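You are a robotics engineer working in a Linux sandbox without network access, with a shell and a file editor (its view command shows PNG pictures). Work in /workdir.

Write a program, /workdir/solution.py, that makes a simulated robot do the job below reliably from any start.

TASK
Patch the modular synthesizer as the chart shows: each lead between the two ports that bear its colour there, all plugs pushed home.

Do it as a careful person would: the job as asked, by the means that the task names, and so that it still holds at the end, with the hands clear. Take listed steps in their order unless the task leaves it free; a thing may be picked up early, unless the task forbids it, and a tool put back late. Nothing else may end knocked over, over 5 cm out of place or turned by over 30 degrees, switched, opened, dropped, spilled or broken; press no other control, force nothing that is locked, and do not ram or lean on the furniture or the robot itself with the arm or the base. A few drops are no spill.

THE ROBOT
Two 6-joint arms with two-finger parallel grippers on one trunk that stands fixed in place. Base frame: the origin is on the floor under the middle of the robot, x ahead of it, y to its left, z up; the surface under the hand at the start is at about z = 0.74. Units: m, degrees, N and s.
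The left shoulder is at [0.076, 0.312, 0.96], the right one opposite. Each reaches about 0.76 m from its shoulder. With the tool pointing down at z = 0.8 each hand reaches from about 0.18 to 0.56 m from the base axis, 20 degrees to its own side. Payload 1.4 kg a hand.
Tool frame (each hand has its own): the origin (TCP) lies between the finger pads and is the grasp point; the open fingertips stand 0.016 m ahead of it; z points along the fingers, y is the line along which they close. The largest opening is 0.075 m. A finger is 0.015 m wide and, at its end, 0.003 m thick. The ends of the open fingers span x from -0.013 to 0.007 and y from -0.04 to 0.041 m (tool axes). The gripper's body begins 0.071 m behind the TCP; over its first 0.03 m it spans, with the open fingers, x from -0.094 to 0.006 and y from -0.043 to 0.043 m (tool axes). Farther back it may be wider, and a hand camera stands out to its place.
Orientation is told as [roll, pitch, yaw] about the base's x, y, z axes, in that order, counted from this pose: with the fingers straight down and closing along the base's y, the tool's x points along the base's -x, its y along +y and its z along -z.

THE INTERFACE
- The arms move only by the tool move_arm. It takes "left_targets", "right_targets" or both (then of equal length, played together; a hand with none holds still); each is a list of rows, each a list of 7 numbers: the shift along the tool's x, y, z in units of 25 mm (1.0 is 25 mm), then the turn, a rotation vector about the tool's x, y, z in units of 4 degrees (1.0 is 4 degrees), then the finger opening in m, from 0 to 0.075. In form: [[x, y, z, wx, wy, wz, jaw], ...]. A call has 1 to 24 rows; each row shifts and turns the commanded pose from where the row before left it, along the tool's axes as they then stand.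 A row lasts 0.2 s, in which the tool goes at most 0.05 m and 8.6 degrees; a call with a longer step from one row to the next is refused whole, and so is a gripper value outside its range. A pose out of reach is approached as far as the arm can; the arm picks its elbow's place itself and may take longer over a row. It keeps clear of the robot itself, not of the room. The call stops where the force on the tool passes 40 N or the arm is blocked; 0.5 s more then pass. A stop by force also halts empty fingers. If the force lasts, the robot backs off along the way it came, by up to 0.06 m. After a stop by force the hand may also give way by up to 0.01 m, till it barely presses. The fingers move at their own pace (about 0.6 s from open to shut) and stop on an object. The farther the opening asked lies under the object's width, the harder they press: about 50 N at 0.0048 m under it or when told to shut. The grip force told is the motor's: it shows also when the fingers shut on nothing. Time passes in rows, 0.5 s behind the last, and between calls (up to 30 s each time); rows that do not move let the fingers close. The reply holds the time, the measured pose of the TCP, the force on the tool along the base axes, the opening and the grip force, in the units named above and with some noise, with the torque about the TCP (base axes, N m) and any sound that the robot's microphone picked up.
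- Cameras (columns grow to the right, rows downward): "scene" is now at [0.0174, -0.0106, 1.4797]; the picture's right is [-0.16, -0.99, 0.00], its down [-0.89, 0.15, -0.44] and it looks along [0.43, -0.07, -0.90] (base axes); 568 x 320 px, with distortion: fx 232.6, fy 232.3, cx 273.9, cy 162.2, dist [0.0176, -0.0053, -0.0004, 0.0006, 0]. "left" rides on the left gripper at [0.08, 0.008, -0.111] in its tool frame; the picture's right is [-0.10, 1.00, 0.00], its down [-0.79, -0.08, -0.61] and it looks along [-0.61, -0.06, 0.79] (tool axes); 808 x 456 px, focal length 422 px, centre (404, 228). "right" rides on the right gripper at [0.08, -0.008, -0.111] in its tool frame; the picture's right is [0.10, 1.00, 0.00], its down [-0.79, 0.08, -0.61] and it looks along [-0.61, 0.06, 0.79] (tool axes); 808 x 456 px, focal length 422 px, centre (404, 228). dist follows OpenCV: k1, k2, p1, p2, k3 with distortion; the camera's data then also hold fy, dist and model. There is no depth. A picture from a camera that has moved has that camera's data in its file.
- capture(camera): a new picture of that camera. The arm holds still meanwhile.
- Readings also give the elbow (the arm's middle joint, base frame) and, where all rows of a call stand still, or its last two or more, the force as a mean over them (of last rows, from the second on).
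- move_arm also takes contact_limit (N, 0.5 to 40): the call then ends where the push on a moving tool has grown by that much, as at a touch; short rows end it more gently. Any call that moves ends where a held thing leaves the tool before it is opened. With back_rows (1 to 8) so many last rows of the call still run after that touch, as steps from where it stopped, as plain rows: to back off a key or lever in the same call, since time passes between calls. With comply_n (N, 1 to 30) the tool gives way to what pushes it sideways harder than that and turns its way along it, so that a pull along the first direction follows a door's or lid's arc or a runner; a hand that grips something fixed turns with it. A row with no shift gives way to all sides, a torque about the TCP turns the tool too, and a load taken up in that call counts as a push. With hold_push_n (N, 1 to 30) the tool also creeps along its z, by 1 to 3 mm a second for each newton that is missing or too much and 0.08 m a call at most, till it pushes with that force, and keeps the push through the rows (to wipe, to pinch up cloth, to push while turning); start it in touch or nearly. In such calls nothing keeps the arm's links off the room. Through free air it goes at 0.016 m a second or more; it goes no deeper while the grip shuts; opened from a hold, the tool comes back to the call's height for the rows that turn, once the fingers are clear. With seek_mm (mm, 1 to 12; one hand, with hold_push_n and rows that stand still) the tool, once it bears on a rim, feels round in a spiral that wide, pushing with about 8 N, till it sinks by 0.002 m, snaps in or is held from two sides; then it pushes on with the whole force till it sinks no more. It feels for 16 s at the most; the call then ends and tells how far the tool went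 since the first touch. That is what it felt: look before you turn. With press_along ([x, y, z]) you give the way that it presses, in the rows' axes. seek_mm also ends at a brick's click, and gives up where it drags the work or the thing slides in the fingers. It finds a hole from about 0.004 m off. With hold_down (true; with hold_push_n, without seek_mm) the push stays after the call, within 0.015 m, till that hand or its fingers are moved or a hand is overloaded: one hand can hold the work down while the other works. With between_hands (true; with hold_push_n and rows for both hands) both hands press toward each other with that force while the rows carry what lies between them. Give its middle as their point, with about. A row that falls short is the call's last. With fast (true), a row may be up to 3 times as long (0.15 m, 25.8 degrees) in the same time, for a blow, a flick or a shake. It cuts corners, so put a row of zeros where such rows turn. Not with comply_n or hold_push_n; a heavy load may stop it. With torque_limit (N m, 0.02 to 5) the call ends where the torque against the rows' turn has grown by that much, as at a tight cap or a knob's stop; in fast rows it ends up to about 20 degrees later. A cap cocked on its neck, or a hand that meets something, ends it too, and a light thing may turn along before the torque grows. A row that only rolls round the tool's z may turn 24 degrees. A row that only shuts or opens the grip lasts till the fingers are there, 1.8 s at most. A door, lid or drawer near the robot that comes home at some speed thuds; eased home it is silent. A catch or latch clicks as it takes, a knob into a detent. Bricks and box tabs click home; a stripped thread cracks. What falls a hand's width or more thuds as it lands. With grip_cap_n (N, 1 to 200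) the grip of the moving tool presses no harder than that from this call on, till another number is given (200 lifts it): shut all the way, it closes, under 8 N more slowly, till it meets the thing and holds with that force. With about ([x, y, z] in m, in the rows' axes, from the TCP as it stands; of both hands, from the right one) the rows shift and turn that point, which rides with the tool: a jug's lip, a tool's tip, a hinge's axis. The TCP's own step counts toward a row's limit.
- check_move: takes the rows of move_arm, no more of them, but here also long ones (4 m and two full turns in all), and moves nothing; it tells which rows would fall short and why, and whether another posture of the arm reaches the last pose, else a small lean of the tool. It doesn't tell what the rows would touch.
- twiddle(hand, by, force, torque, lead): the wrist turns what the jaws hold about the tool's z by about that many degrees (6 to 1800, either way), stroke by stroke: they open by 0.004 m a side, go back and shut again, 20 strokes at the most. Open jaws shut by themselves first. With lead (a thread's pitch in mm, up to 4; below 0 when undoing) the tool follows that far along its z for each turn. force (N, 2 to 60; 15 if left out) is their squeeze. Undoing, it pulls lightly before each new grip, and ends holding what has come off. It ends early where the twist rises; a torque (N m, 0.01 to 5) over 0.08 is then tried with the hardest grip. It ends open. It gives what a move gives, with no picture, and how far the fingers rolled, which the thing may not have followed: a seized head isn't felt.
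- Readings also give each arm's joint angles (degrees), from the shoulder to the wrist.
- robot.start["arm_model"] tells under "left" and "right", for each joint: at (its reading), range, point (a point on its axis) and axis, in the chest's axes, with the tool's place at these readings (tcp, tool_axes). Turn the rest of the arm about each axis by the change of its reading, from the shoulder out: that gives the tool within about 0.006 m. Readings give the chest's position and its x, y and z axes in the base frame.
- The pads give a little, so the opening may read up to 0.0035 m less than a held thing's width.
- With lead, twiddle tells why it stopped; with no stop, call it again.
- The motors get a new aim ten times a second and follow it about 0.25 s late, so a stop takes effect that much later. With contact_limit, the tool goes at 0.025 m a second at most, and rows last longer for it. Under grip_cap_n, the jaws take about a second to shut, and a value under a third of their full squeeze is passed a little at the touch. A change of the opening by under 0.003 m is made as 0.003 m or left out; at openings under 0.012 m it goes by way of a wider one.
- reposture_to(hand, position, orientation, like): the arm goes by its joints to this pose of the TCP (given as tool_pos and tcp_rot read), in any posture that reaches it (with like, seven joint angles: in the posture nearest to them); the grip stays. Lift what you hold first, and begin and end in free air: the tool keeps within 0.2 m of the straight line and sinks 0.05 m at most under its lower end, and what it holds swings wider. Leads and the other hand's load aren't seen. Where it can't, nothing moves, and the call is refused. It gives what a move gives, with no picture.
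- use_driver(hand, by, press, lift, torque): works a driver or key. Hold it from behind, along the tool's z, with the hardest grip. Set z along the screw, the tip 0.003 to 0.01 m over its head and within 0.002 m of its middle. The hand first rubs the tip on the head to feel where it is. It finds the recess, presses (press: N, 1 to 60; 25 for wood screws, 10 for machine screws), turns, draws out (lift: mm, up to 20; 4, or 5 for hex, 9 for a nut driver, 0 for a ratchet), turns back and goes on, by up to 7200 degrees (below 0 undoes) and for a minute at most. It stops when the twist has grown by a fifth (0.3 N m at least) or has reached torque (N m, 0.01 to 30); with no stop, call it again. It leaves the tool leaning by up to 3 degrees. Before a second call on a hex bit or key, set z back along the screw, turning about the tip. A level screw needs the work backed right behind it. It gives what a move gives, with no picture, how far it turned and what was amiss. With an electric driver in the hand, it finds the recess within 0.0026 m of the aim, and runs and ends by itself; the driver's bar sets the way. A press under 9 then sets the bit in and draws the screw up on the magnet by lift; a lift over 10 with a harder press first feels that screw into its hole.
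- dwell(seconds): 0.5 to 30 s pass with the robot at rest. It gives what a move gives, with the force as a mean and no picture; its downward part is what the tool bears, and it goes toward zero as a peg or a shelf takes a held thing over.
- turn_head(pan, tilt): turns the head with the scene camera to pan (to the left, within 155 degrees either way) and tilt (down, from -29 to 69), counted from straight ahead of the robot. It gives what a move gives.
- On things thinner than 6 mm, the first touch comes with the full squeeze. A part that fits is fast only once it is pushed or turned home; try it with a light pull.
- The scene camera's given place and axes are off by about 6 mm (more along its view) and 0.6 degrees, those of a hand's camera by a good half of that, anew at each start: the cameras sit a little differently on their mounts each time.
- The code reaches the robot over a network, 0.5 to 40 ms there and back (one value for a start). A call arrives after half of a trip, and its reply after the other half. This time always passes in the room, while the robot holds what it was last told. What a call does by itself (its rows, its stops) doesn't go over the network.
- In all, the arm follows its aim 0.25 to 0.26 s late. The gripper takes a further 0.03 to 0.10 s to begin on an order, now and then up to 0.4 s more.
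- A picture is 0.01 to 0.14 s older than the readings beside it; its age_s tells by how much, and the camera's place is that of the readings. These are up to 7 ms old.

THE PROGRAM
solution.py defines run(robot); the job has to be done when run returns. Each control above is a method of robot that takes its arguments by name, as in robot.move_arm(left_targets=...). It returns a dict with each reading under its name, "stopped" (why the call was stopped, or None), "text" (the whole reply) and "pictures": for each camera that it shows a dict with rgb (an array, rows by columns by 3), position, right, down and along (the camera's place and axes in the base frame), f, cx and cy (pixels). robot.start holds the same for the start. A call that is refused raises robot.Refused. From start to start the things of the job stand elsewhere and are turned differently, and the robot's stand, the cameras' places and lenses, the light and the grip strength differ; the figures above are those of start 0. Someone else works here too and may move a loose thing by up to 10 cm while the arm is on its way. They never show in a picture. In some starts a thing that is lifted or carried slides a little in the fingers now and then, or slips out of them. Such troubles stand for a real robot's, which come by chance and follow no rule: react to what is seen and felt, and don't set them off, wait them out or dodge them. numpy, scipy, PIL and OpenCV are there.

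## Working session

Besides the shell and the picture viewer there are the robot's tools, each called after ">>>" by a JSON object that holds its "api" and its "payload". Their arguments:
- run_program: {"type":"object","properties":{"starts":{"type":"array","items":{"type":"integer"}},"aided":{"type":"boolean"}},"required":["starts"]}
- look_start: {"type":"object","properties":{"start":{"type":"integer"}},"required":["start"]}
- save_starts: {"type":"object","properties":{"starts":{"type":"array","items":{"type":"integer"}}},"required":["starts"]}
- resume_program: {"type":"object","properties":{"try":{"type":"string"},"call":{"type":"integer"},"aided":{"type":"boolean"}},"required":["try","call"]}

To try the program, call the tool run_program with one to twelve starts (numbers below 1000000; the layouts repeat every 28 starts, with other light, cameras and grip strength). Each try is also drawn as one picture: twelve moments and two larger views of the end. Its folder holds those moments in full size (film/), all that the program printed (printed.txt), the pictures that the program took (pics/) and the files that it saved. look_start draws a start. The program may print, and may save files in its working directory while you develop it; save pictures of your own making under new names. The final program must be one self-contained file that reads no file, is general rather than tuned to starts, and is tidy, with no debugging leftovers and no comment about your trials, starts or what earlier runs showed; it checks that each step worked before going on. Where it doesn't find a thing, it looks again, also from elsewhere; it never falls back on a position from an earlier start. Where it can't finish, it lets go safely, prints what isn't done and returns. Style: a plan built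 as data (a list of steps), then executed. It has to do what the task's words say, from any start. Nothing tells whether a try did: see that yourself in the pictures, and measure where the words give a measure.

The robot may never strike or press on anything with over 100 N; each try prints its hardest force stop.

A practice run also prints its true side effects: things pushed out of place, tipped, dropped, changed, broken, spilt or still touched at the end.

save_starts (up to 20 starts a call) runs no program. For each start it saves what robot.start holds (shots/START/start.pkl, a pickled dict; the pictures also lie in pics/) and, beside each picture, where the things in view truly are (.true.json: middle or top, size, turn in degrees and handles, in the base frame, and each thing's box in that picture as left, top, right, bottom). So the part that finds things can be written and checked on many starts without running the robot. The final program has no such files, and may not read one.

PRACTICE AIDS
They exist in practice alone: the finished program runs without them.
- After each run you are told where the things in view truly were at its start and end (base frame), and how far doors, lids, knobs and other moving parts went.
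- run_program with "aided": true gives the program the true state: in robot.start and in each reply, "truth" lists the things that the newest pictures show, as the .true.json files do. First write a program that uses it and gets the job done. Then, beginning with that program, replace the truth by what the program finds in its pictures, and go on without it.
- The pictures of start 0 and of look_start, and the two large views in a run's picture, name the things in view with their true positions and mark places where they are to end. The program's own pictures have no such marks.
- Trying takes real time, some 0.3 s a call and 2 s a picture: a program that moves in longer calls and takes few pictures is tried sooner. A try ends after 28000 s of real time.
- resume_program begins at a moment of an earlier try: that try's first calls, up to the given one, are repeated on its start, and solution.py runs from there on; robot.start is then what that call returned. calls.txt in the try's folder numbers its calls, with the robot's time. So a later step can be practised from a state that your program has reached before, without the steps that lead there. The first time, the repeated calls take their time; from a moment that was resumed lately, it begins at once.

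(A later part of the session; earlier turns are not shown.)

>>> {"api": "run_program", "payload": {"starts": [130001,141002,152003,163004,174005,185006,196007,207008,238009,249010,260025,271004]}}

```text
start 130001: the program ran to its end; ended at 838 s after 651 calls; force stops 0; side effects: none; picture: runs/079_start130001/film.png
truly, at the start (base frame, m): red patch lead middle [0.365, 0.304, 0.751]; red plug middle [0.346, 0.208, 0.754], turned 31.0 degrees; red plug middle [0.384, 0.208, 0.754], turned 90.0 degrees; orange patch lead middle [0.437, 0.305, 0.751]; orange plug middle [0.418, 0.208, 0.754], turned 38.0 degrees; orange plug middle [0.456, 0.208, 0.754], turned 161.0 degrees; yellow patch lead middle [0.381, -0.44, 0.751]; yellow plug middle [0.367, -0.342, 0.754], turned 88.0 degrees; yellow plug middle [0.405, -0.345, 0.754], turned 140.0 degrees; green patch lead middle [0.45, -0.444, 0.751]; green plug middle [0.437, -0.346, 0.754], turned 161.0 degrees; green plug middle [0.475, -0.349, 0.754], turned 18.0 degrees; blue patch lead middle [0.293, 0.305, 0.751]; blue plug middle [0.274, 0.208, 0.754], turned 38.0 degrees; blue plug middle [0.312, 0.208, 0.754], turned 50.0 degrees; purple patch lead middle [0.241, -0.432, 0.751]
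truly, at the end (base frame, m): red patch lead middle [0.389, 0.073, 0.817]; red plug middle [0.334, 0.092, 0.799], turned 153.0 degrees; red plug middle [0.374, 0.034, 0.799], turned 94.0 degrees; orange patch lead middle [0.403, 0.043, 0.817]; orange plug middle [0.37, 0.095, 0.799], turned 145.0 degrees; orange plug middle [0.34, 0.001, 0.799], turned 102.0 degrees; yellow patch lead middle [0.399, -0.015, 0.824]; yellow plug middle [0.377, -0.027, 0.799], turned 33.0 degrees; yellow plug middle [0.338, 0.031, 0.799], turned 101.0 degrees; green patch lead middle [0.373, -0.024, 0.824]; green plug middle [0.381, -0.088, 0.799], turned 45.0 degrees; green plug middle [0.336, 0.062, 0.799], turned 104.0 degrees; blue patch lead middle [0.416, -0.093, 0.821]; blue plug middle [0.347, -0.121, 0.799], turned 112.0 degrees; blue plug middle [0.379, -0.058, 0.799], turned 142.0 degrees; purple patch lead middle [0.411, -0.084, 0.832]

start 141002: the program ran to its end; ended at 844 s after 606 calls; force stops 0; side effects: none; picture: runs/079_start141002/film.png
truly, at the start (base frame, m): red patch lead middle [0.363, 0.323, 0.751]; red plug middle [0.358, 0.225, 0.754], turned 40.0 degrees; red plug middle [0.396, 0.23, 0.754], turned 98.0 degrees; orange patch lead middle [0.435, 0.334, 0.751]; orange plug middle [0.43, 0.235, 0.754], turned 47.0 degrees; orange plug middle [0.467, 0.24, 0.754], turned 170.0 degrees; yellow patch lead middle [0.408, -0.451, 0.751]; yellow plug middle [0.39, -0.355, 0.754], turned 92.0 degrees; yellow plug middle [0.428, -0.355, 0.754], turned 143.0 degrees; green patch lead middle [0.478, -0.452, 0.751]; green plug middle [0.46, -0.355, 0.754], turned 164.0 degrees; green plug middle [0.498, -0.355, 0.754], turned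 21.0 degrees; blue patch lead middle [0.292, 0.313, 0.751]; blue plug middle [0.287, 0.215, 0.754], turned 46.0 degrees; blue plug middle [0.325, 0.22, 0.754], turned 58.0 degrees; purple patch lead middle [0.268, -0.451, 0.751]
truly, at the end (base frame, m): red patch lead middle [0.38, 0.072, 0.82]; red plug middle [0.324, 0.095, 0.799], turned 133.0 degrees; red plug middle [0.362, 0.035, 0.799], turned 89.0 degrees; orange patch lead middle [0.392, 0.046, 0.816]; orange plug middle [0.36, 0.096, 0.799], turned 153.0 degrees; orange plug middle [0.327, 0.004, 0.799], turned 90.0 degrees; yellow patch lead middle [0.385, -0.012, 0.823]; yellow plug middle [0.365, -0.026, 0.799], turned 47.0 degrees; yellow plug middle [0.326, 0.034, 0.799], turned 88.0 degrees; green patch lead middle [0.371, -0.025, 0.826]; green plug middle [0.367, -0.087, 0.799], turned 32.0 degrees; green plug middle [0.325, 0.064, 0.799], turned 88.0 degrees; blue patch lead middle [0.402, -0.09, 0.822]; blue plug middle [0.332, -0.119, 0.799], turned 114.0 degrees; blue plug middle [0.366, -0.056, 0.799], turned 149.0 degrees; purple patch lead middle [0.399, -0.082, 0.837]

start 152003: the program ran to its end; ended at 724 s after 576 calls; force stops 0; side effects: none; picture: runs/079_start152003/film.png
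truly, at the start (base frame, m): red patch lead middle [0.36, 0.307, 0.751]; red plug middle [0.358, 0.209, 0.754], turned 41.0 degrees; red plug middle [0.396, 0.215, 0.754], turned 99.0 degrees; orange patch lead middle [0.432, 0.32, 0.751]; orange plug middle [0.429, 0.221, 0.754], turned 48.0 degrees; orange plug middle [0.467, 0.227, 0.754], turned 171.0 degrees; yellow patch lead middle [0.382, -0.429, 0.751]; yellow plug middle [0.371, -0.332, 0.754], turned 87.0 degrees; yellow plug middle [0.409, -0.335, 0.754], turned 139.0 degrees; green patch lead middle [0.452, -0.436, 0.751]; green plug middle [0.441, -0.338, 0.754], turned 159.0 degrees; green plug middle [0.479, -0.341, 0.754], turned 16.0 degrees; blue patch lead middle [0.29, 0.296, 0.751]; blue plug middle [0.287, 0.197, 0.754], turned 47.0 degrees; blue plug middle [0.325, 0.203, 0.754], turned 59.0 degrees; purple patch lead middle [0.242, -0.418, 0.751]
truly, at the end (base frame, m): red patch lead middle [0.402, 0.059, 0.818]; red plug middle [0.348, 0.086, 0.799], turned 151.0 degrees; red plug middle [0.382, 0.024, 0.799], turned 96.0 degrees; orange patch lead middle [0.412, 0.031, 0.815]; orange plug middle [0.384, 0.085, 0.799], turned 135.0 degrees; orange plug middle [0.345, -0.006, 0.799], turned 94.0 degrees; yellow patch lead middle [0.4, -0.022, 0.821]; yellow plug middle [0.38, -0.037, 0.799], turned 48.0 degrees; yellow plug middle [0.346, 0.025, 0.799], turned 88.0 degrees; green patch lead middle [0.396, -0.033, 0.836]; green plug middle [0.378, -0.098, 0.799], turned 50.0 degrees; green plug middle [0.347, 0.055, 0.799], turned 85.0 degrees; blue patch lead middle [0.413, -0.104, 0.821]; blue plug middle [0.34, -0.128, 0.799], turned 107.0 degrees; blue plug middle [0.379, -0.068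, 0.799], turned 149.0 degrees; purple patch lead middle [0.41, -0.092, 0.837]

start 163004: the program ran to its end; ended at 736 s after 575 calls; force stops 0; side effects: none; picture: runs/079_start163004/film.png
truly, at the start (base frame, m): red patch lead middle [0.377, 0.273, 0.751]; red plug middle [0.352, 0.178, 0.754], turned 27.0 degrees; red plug middle [0.39, 0.175, 0.754], turned 85.0 degrees; orange patch lead middle [0.45, 0.268, 0.751]; orange plug middle [0.424, 0.173, 0.754], turned 34.0 degrees; orange plug middle [0.462, 0.17, 0.754], turned 157.0 degrees; yellow patch lead middle [0.374, -0.494, 0.751]; yellow plug middle [0.363, -0.396, 0.754], turned 87.0 degrees; yellow plug middle [0.401, -0.399, 0.754], turned 139.0 degrees; green patch lead middle [0.444, -0.5, 0.751]; green plug middle [0.433, -0.402, 0.754], turned 160.0 degrees; green plug middle [0.471, -0.405, 0.754], turned 16.0 degrees; blue patch lead middle [0.306, 0.278, 0.751]; blue plug middle [0.28, 0.183, 0.754], turned 34.0 degrees; blue plug middle [0.318, 0.18, 0.754], turned 46.0 degrees; purple patch lead middle [0.235, -0.482, 0.751]
truly, at the end (base frame, m): red patch lead middle [0.405, -0.002, 0.816]; red plug middle [0.349, 0.027, 0.799], turned 154.0 degrees; red plug middle [0.383, -0.035, 0.799], turned 96.0 degrees; orange patch lead middle [0.412, -0.025, 0.823]; orange plug middle [0.385, 0.026, 0.799], turned 135.0 degrees; orange plug middle [0.346, -0.065, 0.799], turned 94.0 degrees; yellow patch lead middle [0.402, -0.085, 0.823]; yellow plug middle [0.381, -0.096, 0.799], turned 32.0 degrees; yellow plug middle [0.347, -0.034, 0.799], turned 87.0 degrees; green patch lead middle [0.388, -0.096, 0.826]; green plug middle [0.38, -0.157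, 0.799], turned 31.0 degrees; green plug middle [0.348, -0.004, 0.799], turned 86.0 degrees; blue patch lead middle [0.412, -0.157, 0.824]; blue plug middle [0.342, -0.187, 0.799], turned 114.0 degrees; blue plug middle [0.38, -0.127, 0.799], turned 136.0 degrees; purple patch lead middle [0.411, -0.148, 0.833]

start 174005: the program ran to its end; ended at 748 s after 583 calls; force stops 0; side effects: none; picture: runs/079_start174005/film.png
truly, at the start (base frame, m): red patch lead middle [0.355, 0.31, 0.751]; red plug middle [0.352, 0.211, 0.754], turned 41.0 degrees; red plug middle [0.39, 0.217, 0.754], turned 99.0 degrees; orange patch lead middle [0.427, 0.321, 0.751]; orange plug middle [0.423, 0.223, 0.754], turned 48.0 degrees; orange plug middle [0.461, 0.229, 0.754], turned 171.0 degrees; yellow patch lead middle [0.375, -0.428, 0.751]; yellow plug middle [0.367, -0.33, 0.754], turned 85.0 degrees; yellow plug middle [0.405, -0.334, 0.754], turned 137.0 degrees; green patch lead middle [0.445, -0.436, 0.751]; green plug middle [0.437, -0.337, 0.754], turned 158.0 degrees; green plug middle [0.474, -0.341, 0.754], turned 15.0 degrees; blue patch lead middle [0.285, 0.299, 0.751]; blue plug middle [0.281, 0.2, 0.754], turned 47.0 degrees; blue plug middle [0.319, 0.206, 0.754], turned 59.0 degrees; purple patch lead middle [0.236, -0.412, 0.751]
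truly, at the end (base frame, m): red patch lead middle [0.39, 0.053, 0.819]; red plug middle [0.34, 0.085, 0.799], turned 145.0 degrees; red plug middle [0.368, 0.02, 0.799], turned 97.0 degrees; orange patch lead middle [0.378, 0.028, 0.815]; orange plug middle [0.375, 0.08, 0.799], turned 129.0 degrees; orange plug middle [0.328, -0.006, 0.799], turned 96.0 degrees; yellow patch lead middle [0.389, -0.02, 0.824]; yellow plug middle [0.36, -0.041, 0.799], turned 47.0 degrees; yellow plug middle [0.332, 0.024, 0.799], turned 87.0 degrees; green patch lead middle [0.373, -0.037, 0.835]; green plug middle [0.352, -0.101, 0.799], turned 33.0 degrees; green plug middle [0.336, 0.055, 0.799], turned 85.0 degrees; blue patch lead middle [0.387, -0.108, 0.823]; blue plug middle [0.312, -0.127, 0.799], turned 121.0 degrees; blue plug middle [0.356, -0.071, 0.799], turned 130.0 degrees; purple patch lead middle [0.384, -0.094, 0.839]

start 185006: the program ran to its end; ended at 751 s after 584 calls; force stops 0; side effects: none; picture: runs/079_start185006/film.png
truly, at the start (base frame, m): red patch lead middle [0.356, 0.335, 0.751]; red plug middle [0.357, 0.236, 0.754], turned 43.0 degrees; red plug middle [0.394, 0.244, 0.754], turned 101.0 degrees; orange patch lead middle [0.427, 0.35, 0.751]; orange plug middle [0.427, 0.251, 0.754], turned 50.0 degrees; orange plug middle [0.464, 0.259, 0.754], turned 173.0 degrees; yellow patch lead middle [0.385, -0.432, 0.751]; yellow plug middle [0.372, -0.335, 0.754], turned 88.0 degrees; yellow plug middle [0.41, -0.337, 0.754], turned 139.0 degrees; green patch lead middle [0.454, -0.438, 0.751]; green plug middle [0.442, -0.34, 0.754], turned 160.0 degrees; green plug middle [0.48, -0.342, 0.754], turned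 17.0 degrees; blue patch lead middle [0.286, 0.321, 0.751]; blue plug middle [0.286, 0.222, 0.754], turned 49.0 degrees; blue plug middle [0.323, 0.23, 0.754], turned 61.0 degrees; purple patch lead middle [0.245, -0.423, 0.751]
truly, at the end (base frame, m): red patch lead middle [0.411, 0.06, 0.818]; red plug middle [0.356, 0.086, 0.799], turned 136.0 degrees; red plug middle [0.391, 0.025, 0.799], turned 94.0 degrees; orange patch lead middle [0.425, 0.035, 0.834]; orange plug middle [0.355, -0.005, 0.799], turned 124.0 degrees; orange plug middle [0.392, 0.086, 0.799], turned 133.0 degrees; yellow patch lead middle [0.407, -0.023, 0.824]; yellow plug middle [0.39, -0.036, 0.799], turned 44.0 degrees; yellow plug middle [0.355, 0.025, 0.799], turned 87.0 degrees; green patch lead middle [0.397, -0.035, 0.827]; green plug middle [0.39, -0.097, 0.799], turned 30.0 degrees; green plug middle [0.355, 0.056, 0.799], turned 92.0 degrees; blue patch lead middle [0.422, -0.1, 0.824]; blue plug middle [0.353, -0.127, 0.799], turned 113.0 degrees; blue plug middle [0.39, -0.067, 0.799], turned 129.0 degrees; purple patch lead middle [0.42, -0.088, 0.841]

start 196007: the program ran to its end; ended at 738 s after 580 calls; force stops 0; side effects: none; picture: runs/079_start196007/film.png
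truly, at the start (base frame, m): red patch lead middle [0.347, 0.324, 0.751]; red plug middle [0.348, 0.226, 0.754], turned 43.0 degrees; red plug middle [0.385, 0.234, 0.754], turned 101.0 degrees; orange patch lead middle [0.418, 0.339, 0.751]; orange plug middle [0.419, 0.24, 0.754], turned 50.0 degrees; orange plug middle [0.456, 0.248, 0.754], turned 173.0 degrees; yellow patch lead middle [0.401, -0.426, 0.751]; yellow plug middle [0.362, -0.336, 0.754], turned 104.0 degrees; yellow plug middle [0.399, -0.328, 0.754], turned 156.0 degrees; green patch lead middle [0.469, -0.412, 0.751]; green plug middle [0.43, -0.321, 0.754], turned 177.0 degrees; green plug middle [0.467, -0.313, 0.754], turned 33.0 degrees; blue patch lead middle [0.277, 0.311, 0.751]; blue plug middle [0.277, 0.212, 0.754], turned 49.0 degrees; blue plug middle [0.315, 0.22, 0.754], turned 61.0 degrees; purple patch lead middle [0.264, -0.456, 0.751]
truly, at the end (base frame, m): red patch lead middle [0.424, 0.066, 0.822]; red plug middle [0.364, 0.083, 0.799], turned 134.0 degrees; red plug middle [0.396, 0.02, 0.799], turned 82.0 degrees; orange patch lead middle [0.427, 0.026, 0.819]; orange plug middle [0.4, 0.081, 0.799], turned 144.0 degrees; orange plug middle [0.358, -0.008, 0.799], turned 97.0 degrees; yellow patch lead middle [0.42, -0.024, 0.825]; yellow plug middle [0.392, -0.041, 0.799], turned 26.0 degrees; yellow plug middle [0.36, 0.022, 0.799], turned 102.0 degrees; green patch lead middle [0.397, -0.04, 0.825]; green plug middle [0.388, -0.102, 0.799], turned 34.0 degrees; green plug middle [0.362, 0.053, 0.799], turned 85.0 degrees; blue patch lead middle [0.422, -0.105, 0.822]; blue plug middle [0.35, -0.13, 0.799], turned 123.0 degrees; blue plug middle [0.39, -0.071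, 0.799], turned 135.0 degrees; purple patch lead middle [0.42, -0.098, 0.837]

start 207008: the program ran to its end; ended at 729 s after 579 calls; force stops 0; side effects: none; picture: runs/079_start207008/film.png
truly, at the start (base frame, m): red patch lead middle [0.339, 0.321, 0.751]; red plug middle [0.352, 0.223, 0.754], turned 50.0 degrees; red plug middle [0.388, 0.236, 0.754], turned 108.0 degrees; orange patch lead middle [0.407, 0.344, 0.751]; orange plug middle [0.42, 0.247, 0.754], turned 57.0 degrees; orange plug middle [0.456, 0.259, 0.754], turned -180.0 degrees; yellow patch lead middle [0.386, -0.451, 0.751]; yellow plug middle [0.375, -0.353, 0.754], turned 87.0 degrees; yellow plug middle [0.413, -0.356, 0.754], turned 139.0 degrees; green patch lead middle [0.456, -0.457, 0.751]; green plug middle [0.444, -0.359, 0.754], turned 160.0 degrees; green plug middle [0.482, -0.362, 0.754], turned 17.0 degrees; blue patch lead middle [0.271, 0.298, 0.751]; blue plug middle [0.284, 0.2, 0.754], turned 56.0 degrees; blue plug middle [0.32, 0.212, 0.754], turned 69.0 degrees; purple patch lead middle [0.246, -0.44, 0.751]
truly, at the end (base frame, m): red patch lead middle [0.392, 0.056, 0.817]; red plug middle [0.336, 0.079, 0.799], turned 136.0 degrees; red plug middle [0.374, 0.019, 0.799], turned 97.0 degrees; orange patch lead middle [0.404, 0.027, 0.817]; orange plug middle [0.372, 0.08, 0.799], turned 144.0 degrees; orange plug middle [0.338, -0.012, 0.799], turned 99.0 degrees; yellow patch lead middle [0.396, -0.03, 0.823]; yellow plug middle [0.375, -0.042, 0.799], turned 45.0 degrees; yellow plug middle [0.338, 0.018, 0.799], turned 85.0 degrees; green patch lead middle [0.381, -0.042, 0.825]; green plug middle [0.376, -0.103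, 0.799], turned 33.0 degrees; green plug middle [0.337, 0.049, 0.799], turned 85.0 degrees; blue patch lead middle [0.411, -0.108, 0.822]; blue plug middle [0.34, -0.134, 0.799], turned 114.0 degrees; blue plug middle [0.375, -0.073, 0.799], turned 127.0 degrees; purple patch lead middle [0.407, -0.1, 0.838]

start 238009: the program ran to its end; ended at 734 s after 577 calls; force stops 0; side effects: none; picture: runs/079_start238009/film.png
truly, at the start (base frame, m): red patch lead middle [0.373, 0.334, 0.751]; red plug middle [0.346, 0.24, 0.754], turned 27.0 degrees; red plug middle [0.384, 0.236, 0.754], turned 85.0 degrees; orange patch lead middle [0.445, 0.328, 0.751]; orange plug middle [0.418, 0.234, 0.754], turned 34.0 degrees; orange plug middle [0.456, 0.23, 0.754], turned 157.0 degrees; yellow patch lead middle [0.414, -0.415, 0.751]; yellow plug middle [0.389, -0.319, 0.754], turned 95.0 degrees; yellow plug middle [0.427, -0.317, 0.754], turned 147.0 degrees; green patch lead middle [0.484, -0.411, 0.751]; green plug middle [0.459, -0.315, 0.754], turned 168.0 degrees; green plug middle [0.497, -0.313, 0.754], turned 24.0 degrees; blue patch lead middle [0.302, 0.34, 0.751]; blue plug middle [0.275, 0.246, 0.754], turned 33.0 degrees; blue plug middle [0.312, 0.242, 0.754], turned 45.0 degrees; purple patch lead middle [0.274, -0.423, 0.751]
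truly, at the end (base frame, m): red patch lead middle [0.416, 0.067, 0.817]; red plug middle [0.358, 0.087, 0.799], turned 147.0 degrees; red plug middle [0.399, 0.029, 0.799], turned 77.0 degrees; orange patch lead middle [0.426, 0.041, 0.824]; orange plug middle [0.393, 0.09, 0.799], turned 134.0 degrees; orange plug middle [0.366, -0.004, 0.799], turned 80.0 degrees; yellow patch lead middle [0.421, -0.018, 0.824]; yellow plug middle [0.404, -0.032, 0.799], turned 44.0 degrees; yellow plug middle [0.363, 0.026, 0.799], turned 87.0 degrees; green patch lead middle [0.411, -0.032, 0.825]; green plug middle [0.41, -0.092, 0.799], turned 34.0 degrees; green plug middle [0.36, 0.056, 0.799], turned 85.0 degrees; blue patch lead middle [0.445, -0.096, 0.82]; blue plug middle [0.376, -0.126, 0.799], turned 112.0 degrees; blue plug middle [0.407, -0.062, 0.799], turned 135.0 degrees; purple patch lead middle [0.441, -0.086, 0.836]

start 249010: the program ran to its end; ended at 741 s after 592 calls; force stops 0; side effects: none; picture: runs/079_start249010/film.png
truly, at the start (base frame, m): red patch lead middle [0.396, 0.338, 0.751]; red plug middle [0.353, 0.25, 0.754], turned 16.0 degrees; red plug middle [0.389, 0.24, 0.754], turned 74.0 degrees; orange patch lead middle [0.466, 0.32, 0.751]; orange plug middle [0.422, 0.231, 0.754], turned 23.0 degrees; orange plug middle [0.459, 0.221, 0.754], turned 146.0 degrees; yellow patch lead middle [0.375, -0.426, 0.751]; yellow plug middle [0.363, -0.328, 0.754], turned 88.0 degrees; yellow plug middle [0.401, -0.331, 0.754], turned 140.0 degrees; green patch lead middle [0.445, -0.431, 0.751]; green plug middle [0.433, -0.333, 0.754], turned 161.0 degrees; green plug middle [0.471, -0.335, 0.754], turned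 17.0 degrees; blue patch lead middle [0.327, 0.357, 0.751]; blue plug middle [0.283, 0.269, 0.754], turned 23.0 degrees; blue plug middle [0.32, 0.259, 0.754], turned 35.0 degrees; purple patch lead middle [0.236, -0.417, 0.751]
truly, at the end (base frame, m): red patch lead middle [0.402, 0.062, 0.821]; red plug middle [0.339, 0.077, 0.799], turned 137.0 degrees; red plug middle [0.373, 0.015, 0.799], turned 81.0 degrees; orange patch lead middle [0.406, 0.025, 0.829]; orange plug middle [0.336, -0.014, 0.799], turned 113.0 degrees; orange plug middle [0.375, 0.076, 0.799], turned 126.0 degrees; yellow patch lead middle [0.391, -0.034, 0.824]; yellow plug middle [0.37, -0.046, 0.799], turned 37.0 degrees; yellow plug middle [0.337, 0.016, 0.799], turned 86.0 degrees; green patch lead middle [0.376, -0.045, 0.827]; green plug middle [0.368, -0.107, 0.799], turned 27.0 degrees; green plug middle [0.338, 0.047, 0.799], turned 88.0 degrees; blue patch lead middle [0.402, -0.112, 0.823]; blue plug middle [0.331, -0.136, 0.799], turned 111.0 degrees; blue plug middle [0.369, -0.077, 0.799], turned 124.0 degrees; purple patch lead middle [0.399, -0.101, 0.835]

start 260025: the program ran to its end; ended at 823 s after 663 calls; force stops 0; side effects: none; picture: runs/079_start260025/film.png
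truly, at the start (base frame, m): red patch lead middle [0.315, 0.354, 0.751]; red plug middle [0.296, 0.258, 0.754], turned 31.0 degrees; red plug middle [0.334, 0.258, 0.754], turned 90.0 degrees; orange patch lead middle [0.387, 0.355, 0.751]; orange plug middle [0.368, 0.258, 0.754], turned 38.0 degrees; orange plug middle [0.406, 0.258, 0.754], turned 161.0 degrees; yellow patch lead middle [0.333, -0.365, 0.751]; yellow plug middle [0.322, -0.268, 0.754], turned 87.0 degrees; yellow plug middle [0.36, -0.271, 0.754], turned 139.0 degrees; green patch lead middle [0.403, -0.371, 0.751]; green plug middle [0.392, -0.273, 0.754], turned 160.0 degrees; green plug middle [0.43, -0.276, 0.754], turned 17.0 degrees; blue patch lead middle [0.243, 0.355, 0.751]; blue plug middle [0.224, 0.258, 0.754], turned 38.0 degrees; blue plug middle [0.262, 0.258, 0.754], turned 50.0 degrees; purple patch lead middle [0.194, -0.355, 0.751]
truly, at the end (base frame, m): red patch lead middle [0.344, 0.126, 0.825]; red plug middle [0.318, 0.074, 0.799], turned 114.0 degrees; red plug middle [0.275, 0.131, 0.799], turned 150.0 degrees; orange patch lead middle [0.352, 0.087, 0.812]; orange plug middle [0.311, 0.135, 0.799], turned 134.0 degrees; orange plug middle [0.285, 0.04, 0.799], turned 99.0 degrees; yellow patch lead middle [0.355, 0.044, 0.825]; yellow plug middle [0.282, 0.07, 0.799], turned 50.0 degrees; yellow plug middle [0.324, 0.014, 0.799], turned 45.0 degrees; green patch lead middle [0.327, 0.011, 0.824]; green plug middle [0.331, -0.047, 0.799], turned 29.0 degrees; green plug middle [0.278, 0.101, 0.799], turned 84.0 degrees; blue patch lead middle [0.367, -0.046, 0.823]; blue plug middle [0.298, -0.081, 0.799], turned 131.0 degrees; blue plug middle [0.328, -0.017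, 0.799], turned 132.0 degrees; purple patch lead middle [0.359, -0.04, 0.837]

start 271004: the program ran to its end; ended at 757 s after 601 calls; force stops 0; side effects: none; picture: runs/079_start271004/film.png
truly, at the start (base frame, m): red patch lead middle [0.385, 0.33, 0.751]; red plug middle [0.358, 0.236, 0.754], turned 27.0 degrees; red plug middle [0.396, 0.233, 0.754], turned 85.0 degrees; orange patch lead middle [0.457, 0.325, 0.751]; orange plug middle [0.43, 0.23, 0.754], turned 34.0 degrees; orange plug middle [0.468, 0.227, 0.754], turned 157.0 degrees; yellow patch lead middle [0.395, -0.436, 0.751]; yellow plug middle [0.373, -0.34, 0.754], turned 94.0 degrees; yellow plug middle [0.411, -0.339, 0.754], turned 145.0 degrees; green patch lead middle [0.465, -0.434, 0.751]; green plug middle [0.443, -0.338, 0.754], turned 166.0 degrees; green plug middle [0.481, -0.337, 0.754], turned 23.0 degrees; blue patch lead middle [0.314, 0.337, 0.751]; blue plug middle [0.286, 0.242, 0.754], turned 33.0 degrees; blue plug middle [0.324, 0.239, 0.754], turned 45.0 degrees; purple patch lead middle [0.255, -0.44, 0.751]
truly, at the end (base frame, m): red patch lead middle [0.363, 0.072, 0.819]; red plug middle [0.306, 0.092, 0.799], turned 131.0 degrees; red plug middle [0.347, 0.034, 0.799], turned 96.0 degrees; orange patch lead middle [0.375, 0.046, 0.824]; orange plug middle [0.342, 0.095, 0.799], turned 146.0 degrees; orange plug middle [0.314, 0.0, 0.799], turned 80.0 degrees; yellow patch lead middle [0.372, -0.014, 0.824]; yellow plug middle [0.352, -0.027, 0.799], turned 33.0 degrees; yellow plug middle [0.311, 0.031, 0.799], turned 86.0 degrees; green patch lead middle [0.359, -0.026, 0.825]; green plug middle [0.358, -0.088,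 0.799], turned 45.0 degrees; green plug middle [0.309, 0.061, 0.799], turned 86.0 degrees; blue patch lead middle [0.393, -0.091, 0.823]; blue plug middle [0.324, -0.121, 0.799], turned 131.0 degrees; blue plug middle [0.355, -0.057, 0.799], turned 129.0 degrees; purple patch lead middle [0.384, -0.084, 0.825]
```

```bash
cd /workdir; for d in runs/079_*; do echo "$d printed: [$(cat $d/printed.txt 2>/dev/null)]"; done; ls runs/079_start130001 runs/079_start130001/film; ls runs/079_start130001/pics | tail -8; cat show.py; head -5 runs/079_start130001/calls.txt | cut -c1-200
```

```text
runs/079_start130001 printed: []
runs/079_start141002 printed: []
runs/079_start152003 printed: []
runs/079_start163004 printed: []
runs/079_start174005 printed: []
runs/079_start185006 printed: []
runs/079_start196007 printed: []
runs/079_start207008 printed: []
runs/079_start238009 printed: []
runs/079_start249010 printed: []
runs/079_start260025 printed: []
runs/079_start271004 printed: []
runs/079_start130001:
calls.txt
film
film.png
pics
printed.txt
solution.py

runs/079_start130001/film:
00_0s.png
01_36s.png
02_65s.png
03_105s.png
04_153s.png
05_192s.png
06_272s.png
07_340s.png
08_466s.png
09_644s.png
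10_717s.png
11_838s.png
663_right.json
663_right.png
686_left.json
686_left.png
687_right.json
687_right.png
700_left.json
700_left.png
import sys
from lib import *
# show.py RUN GLOB COLS W H SCALE : crops around the first plug
run,pat,cols,W,H,S=sys.argv[1],sys.argv[2],int(sys.argv[3]),int(sys.argv[4]),int(sys.argv[5]),float(sys.argv[6])
fs=sorted(sum([glob.glob(f'runs/{run}/v{p}*.pkl') for p in pat.split(',')],[]))
ims=[]
for f in fs:
    v=load_view(f); pl=v.meta['plugs']
    im=cv2.resize(v.rgb,None,fx=S,fy=S,interpolation=cv2.INTER_CUBIC if S>1 else cv2.INTER_AREA)
    if len(sys.argv)<8:
        for p in pl: draw_plug(v,p,im,S=S)
    c=v.project(middle(pl[0])) if pl else v.size/2
    w,h=int(min(W,808)*S),int(min(H,456)*S)
    x=int(np.clip(c[0]*S-w/2,0,im.shape[1]-w)); y=int(np.clip(c[1]*S-h/2,0,im.shape[0]-h))
    im=im[y:y+h,x:x+w,::-1].copy(); cv2.putText(im,f.split('/')[-1][1:-4]+' '+f.split('/')[1][-3:],(4,14),0,.5,(255,255,255),1)
    ims.append(np.pad(im,((0,2),(0,2),(0,0))))
while len(ims)%cols: ims.append(0*ims[0])
cv2.imwrite('view/a.png',np.vstack([np.hstack(ims[i:i+cols]) for i in range(0,len(ims),cols)]))
1 3.0 s move_arm
2 4.0 s dwell
3 4.0 s capture
4 8.4 s move_arm
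5 9.4 s dwell
```

View /workdir/runs/079_start130001/film.png

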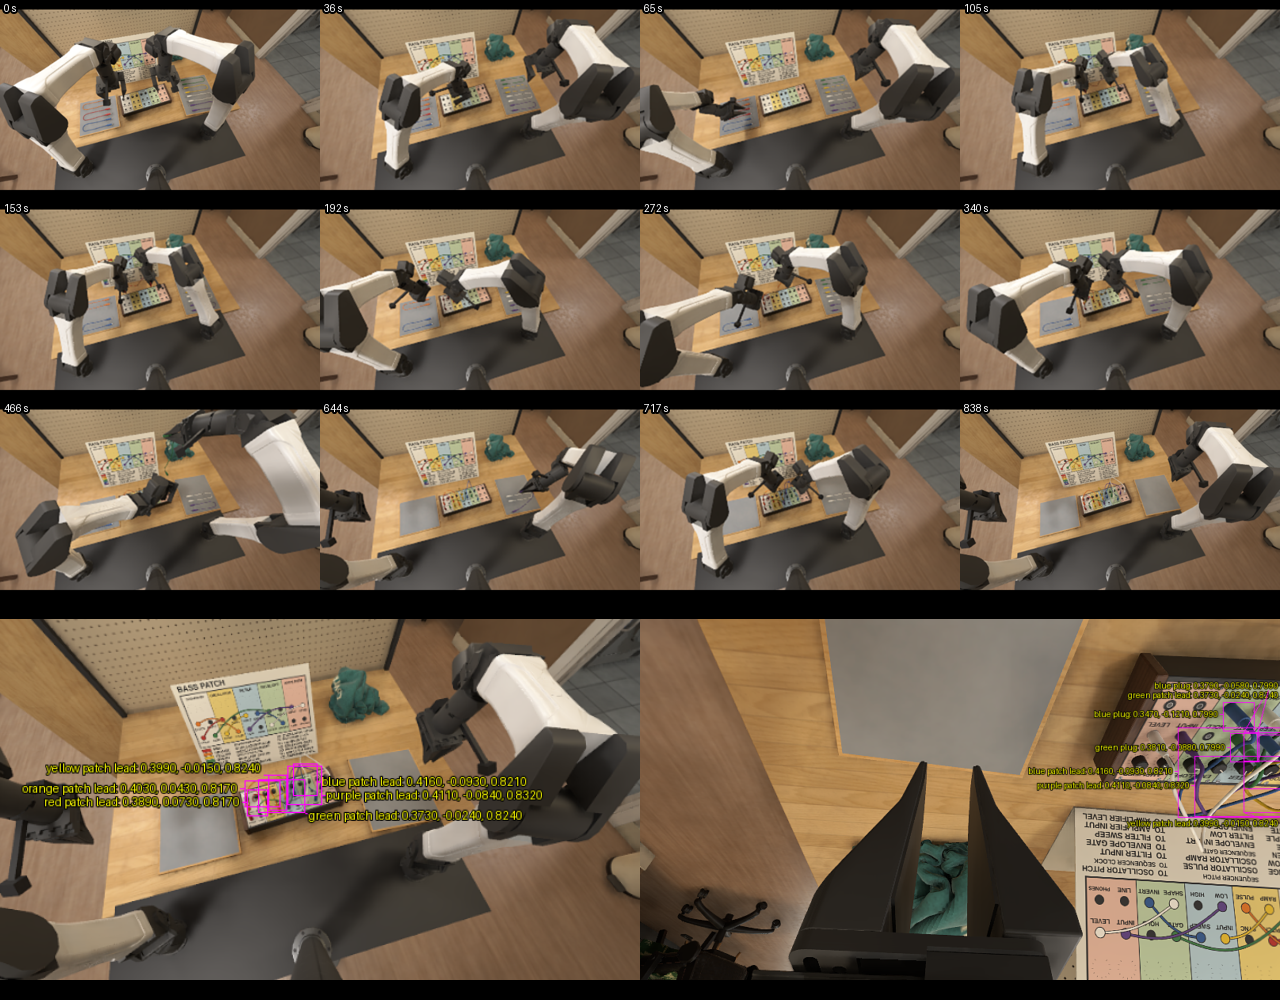

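```bash
cd /workdir && cat > ends.py <<'EOF'
import sys, glob, cv2, numpy as np
# ends.py RUNPREFIX FIRST COUNT HAND: last picture of a hand in each try
ds=sorted(glob.glob(f'runs/{sys.argv[1]}_*'))[int(sys.argv[2]):][:int(sys.argv[3])]
ims=[]
for d in ds:
    fs=sorted(glob.glob(f'{d}/pics/*_{sys.argv[4]}.png'),key=lambda f:int(f.split('/')[-1].split('_')[0]))
    im=cv2.imread(fs[-1]); 
    im=cv2.resize(im[20:330,130:690],None,fx=1.4,fy=1.4,interpolation=cv2.INTER_CUBIC)
    cv2.putText(im,d[9:]+' '+fs[-1].split('/')[-1],(4,16),0,.55,(255,255,255),2)
    ims.append(im)
while len(ims)%2: ims.append(0*ims[0])
cv2.imwrite(f'view/{sys.argv[5]}.png',np.vstack([np.hstack(ims[i:i+2]) for i in range(0,len(ims),2)]))
EOF
python3 ends.py 079 0 6 right a; python3 ends.py 079 6 6 right b; for d in runs/079_*; do echo $d $(ls $d/pics/*.png | sed 's/.*\///' | sort -n | tail -4); done
```

```text
runs/079_start130001 663_right.png 686_left.png 687_right.png 700_left.png
runs/079_start141002 625_right.png 640_left.png 641_right.png 655_left.png
runs/079_start152003 593_right.png 608_left.png 609_right.png 623_left.png
runs/079_start163004 597_right.png 611_left.png 612_right.png 623_left.png
runs/079_start174005 614_left.png 615_right.png 628_left.png 631_left.png
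runs/079_start185006 601_right.png 617_left.png 618_right.png 632_left.png
runs/079_start196007 602_right.png 615_left.png 616_right.png 628_left.png
runs/079_start207008 599_right.png 612_left.png 613_right.png 627_left.png
runs/079_start238009 593_right.png 609_left.png 610_right.png 625_left.png
runs/079_start249010 603_right.png 626_left.png 627_right.png 640_left.png
runs/079_start260025 685_right.png 700_left.png 701_right.png 714_left.png
runs/079_start271004 619_right.png 635_left.png 636_right.png 649_left.png
```

View /workdir/view/a.png

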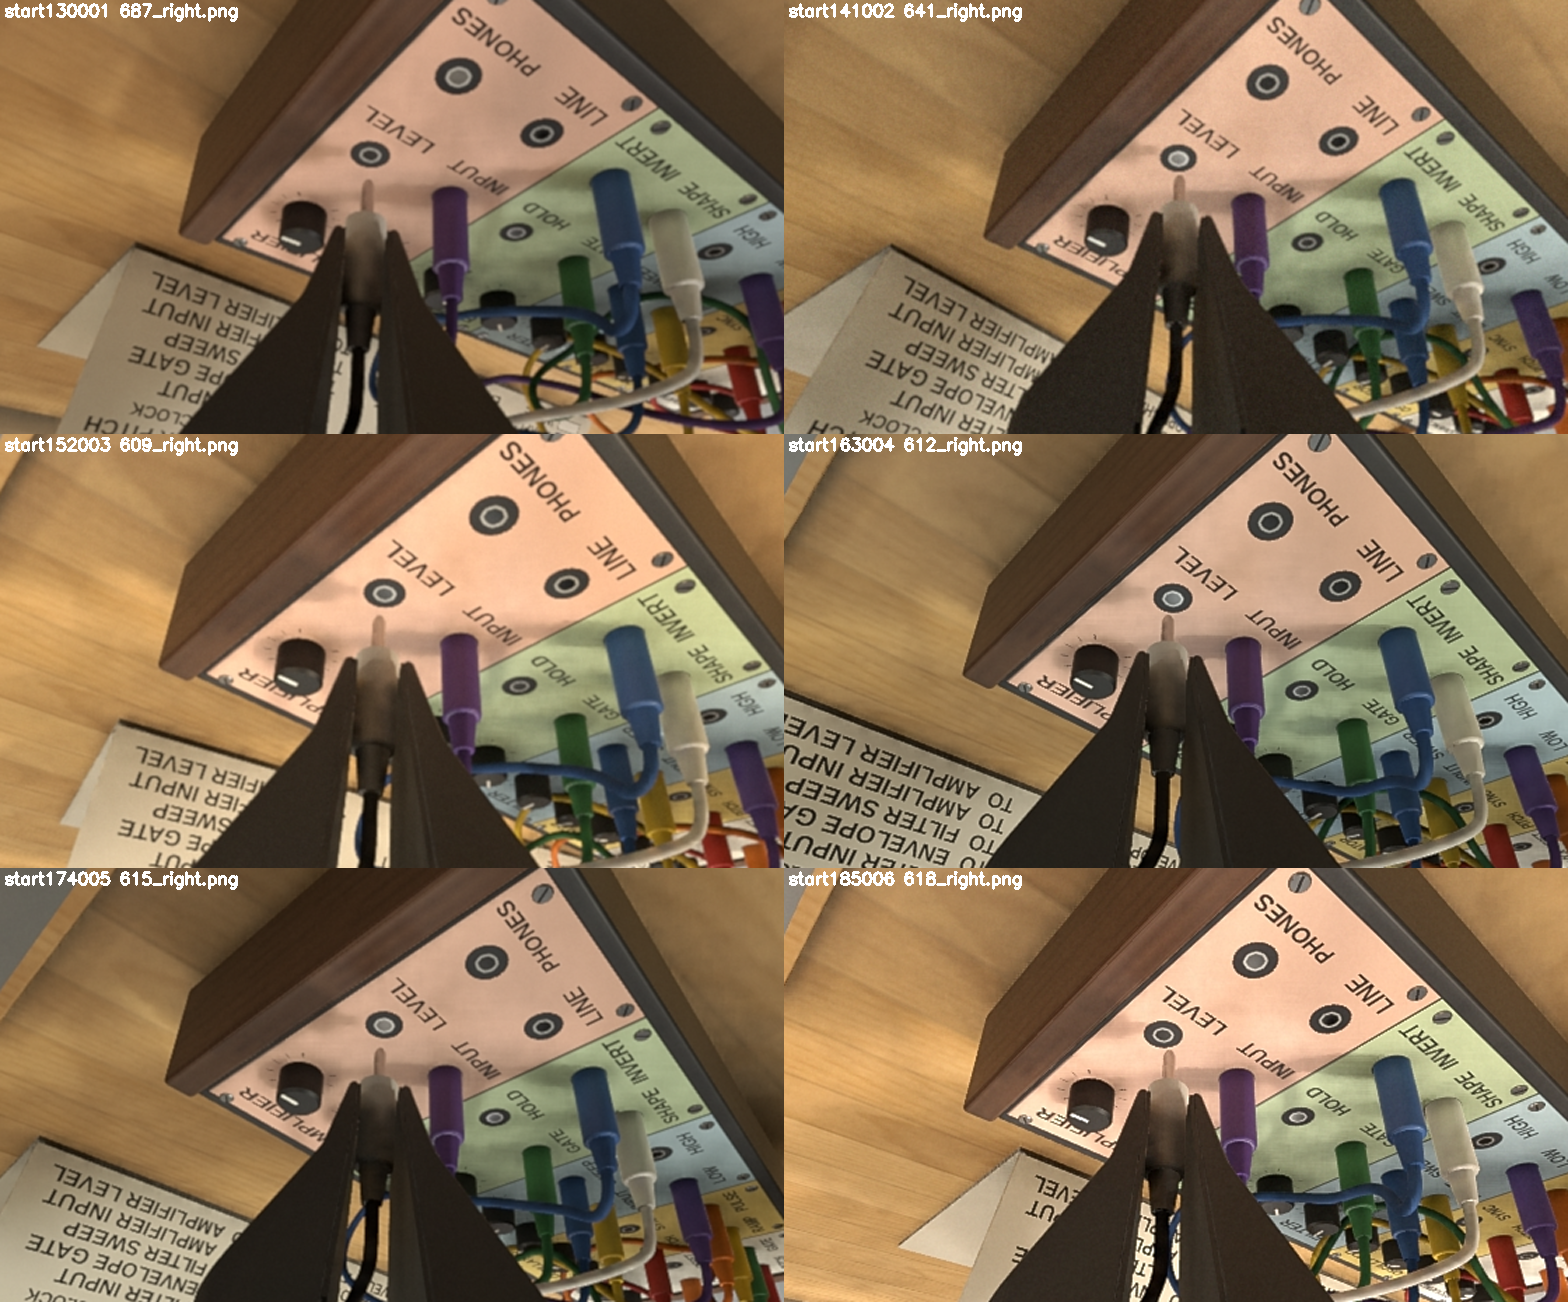

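View /workdir/view/b.png

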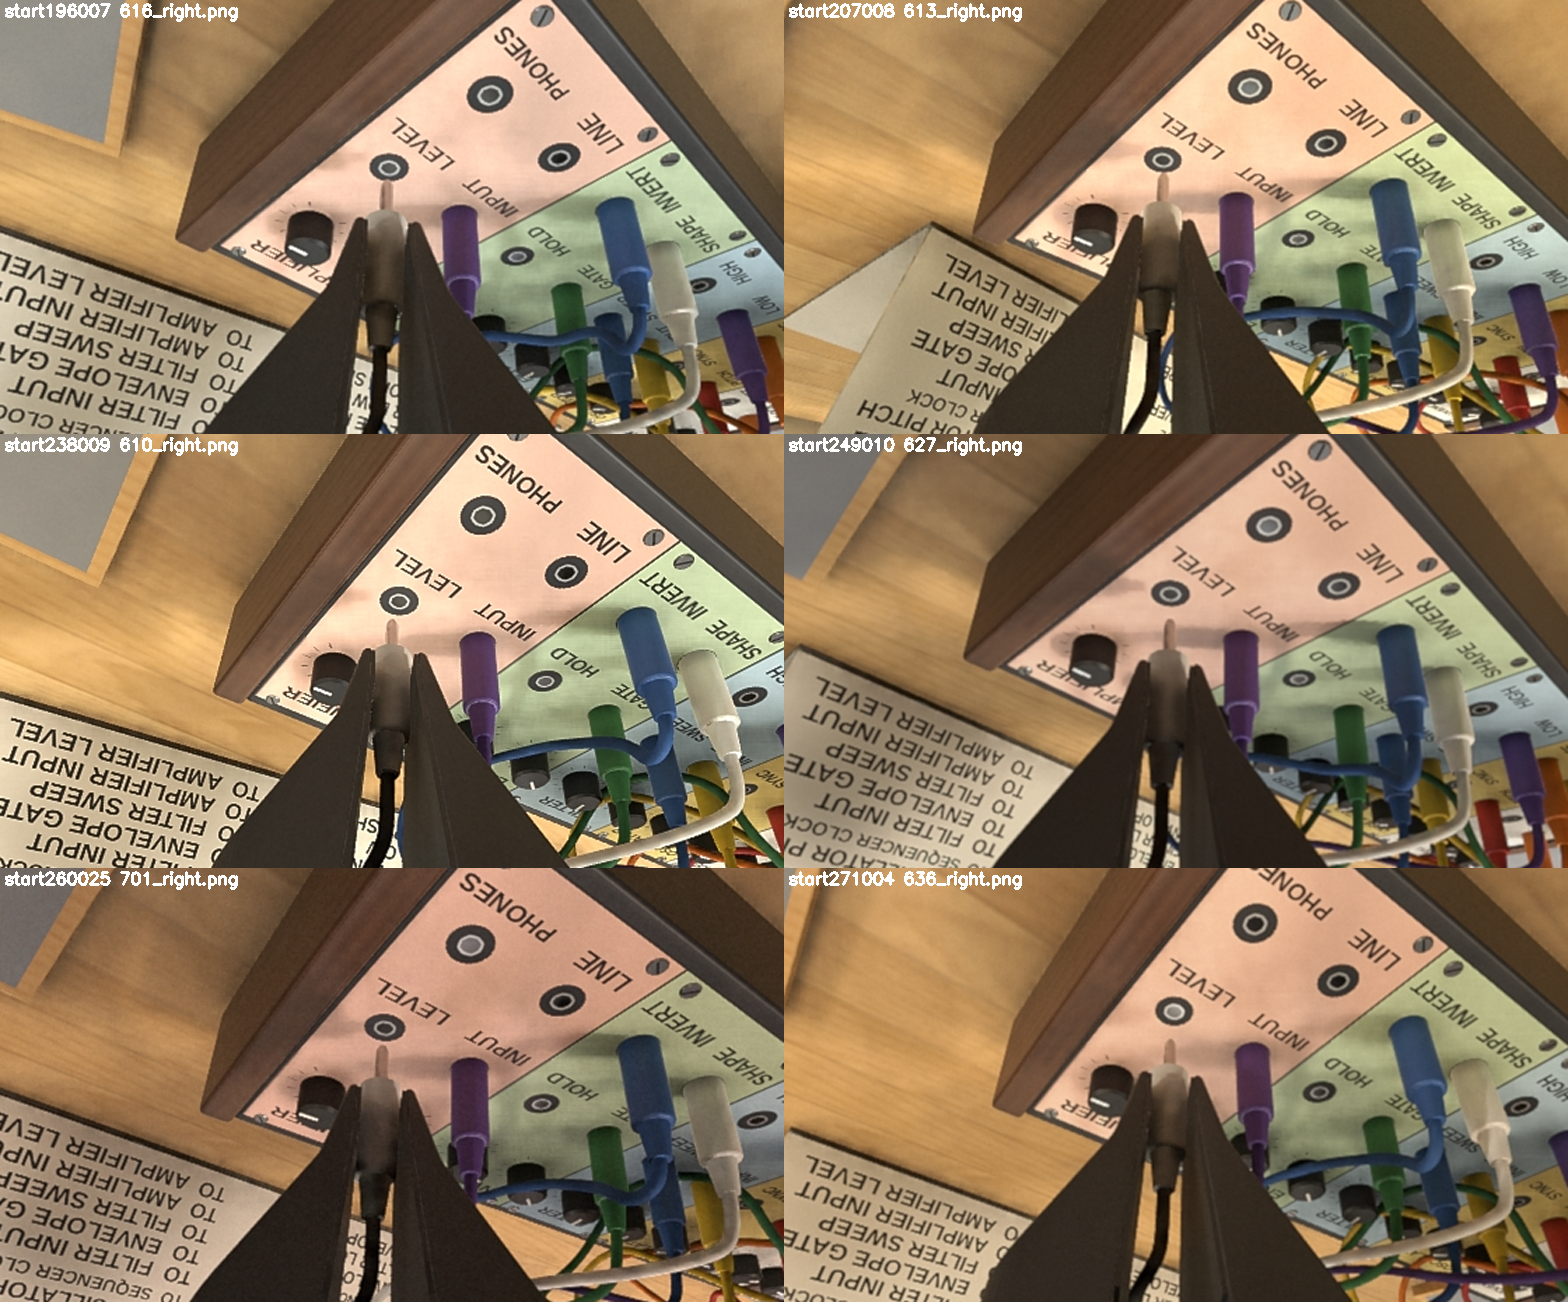

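```bash
cd /workdir && sed -i 's/im\[20:330,130:690\],None,fx=1.4,fy=1.4/im[0:330,200:808],None,fx=1.3,fy=1.3/' ends.py && python3 ends.py 079 0 6 left a; python3 ends.py 079 6 6 left b
```

```text
(no output)
```

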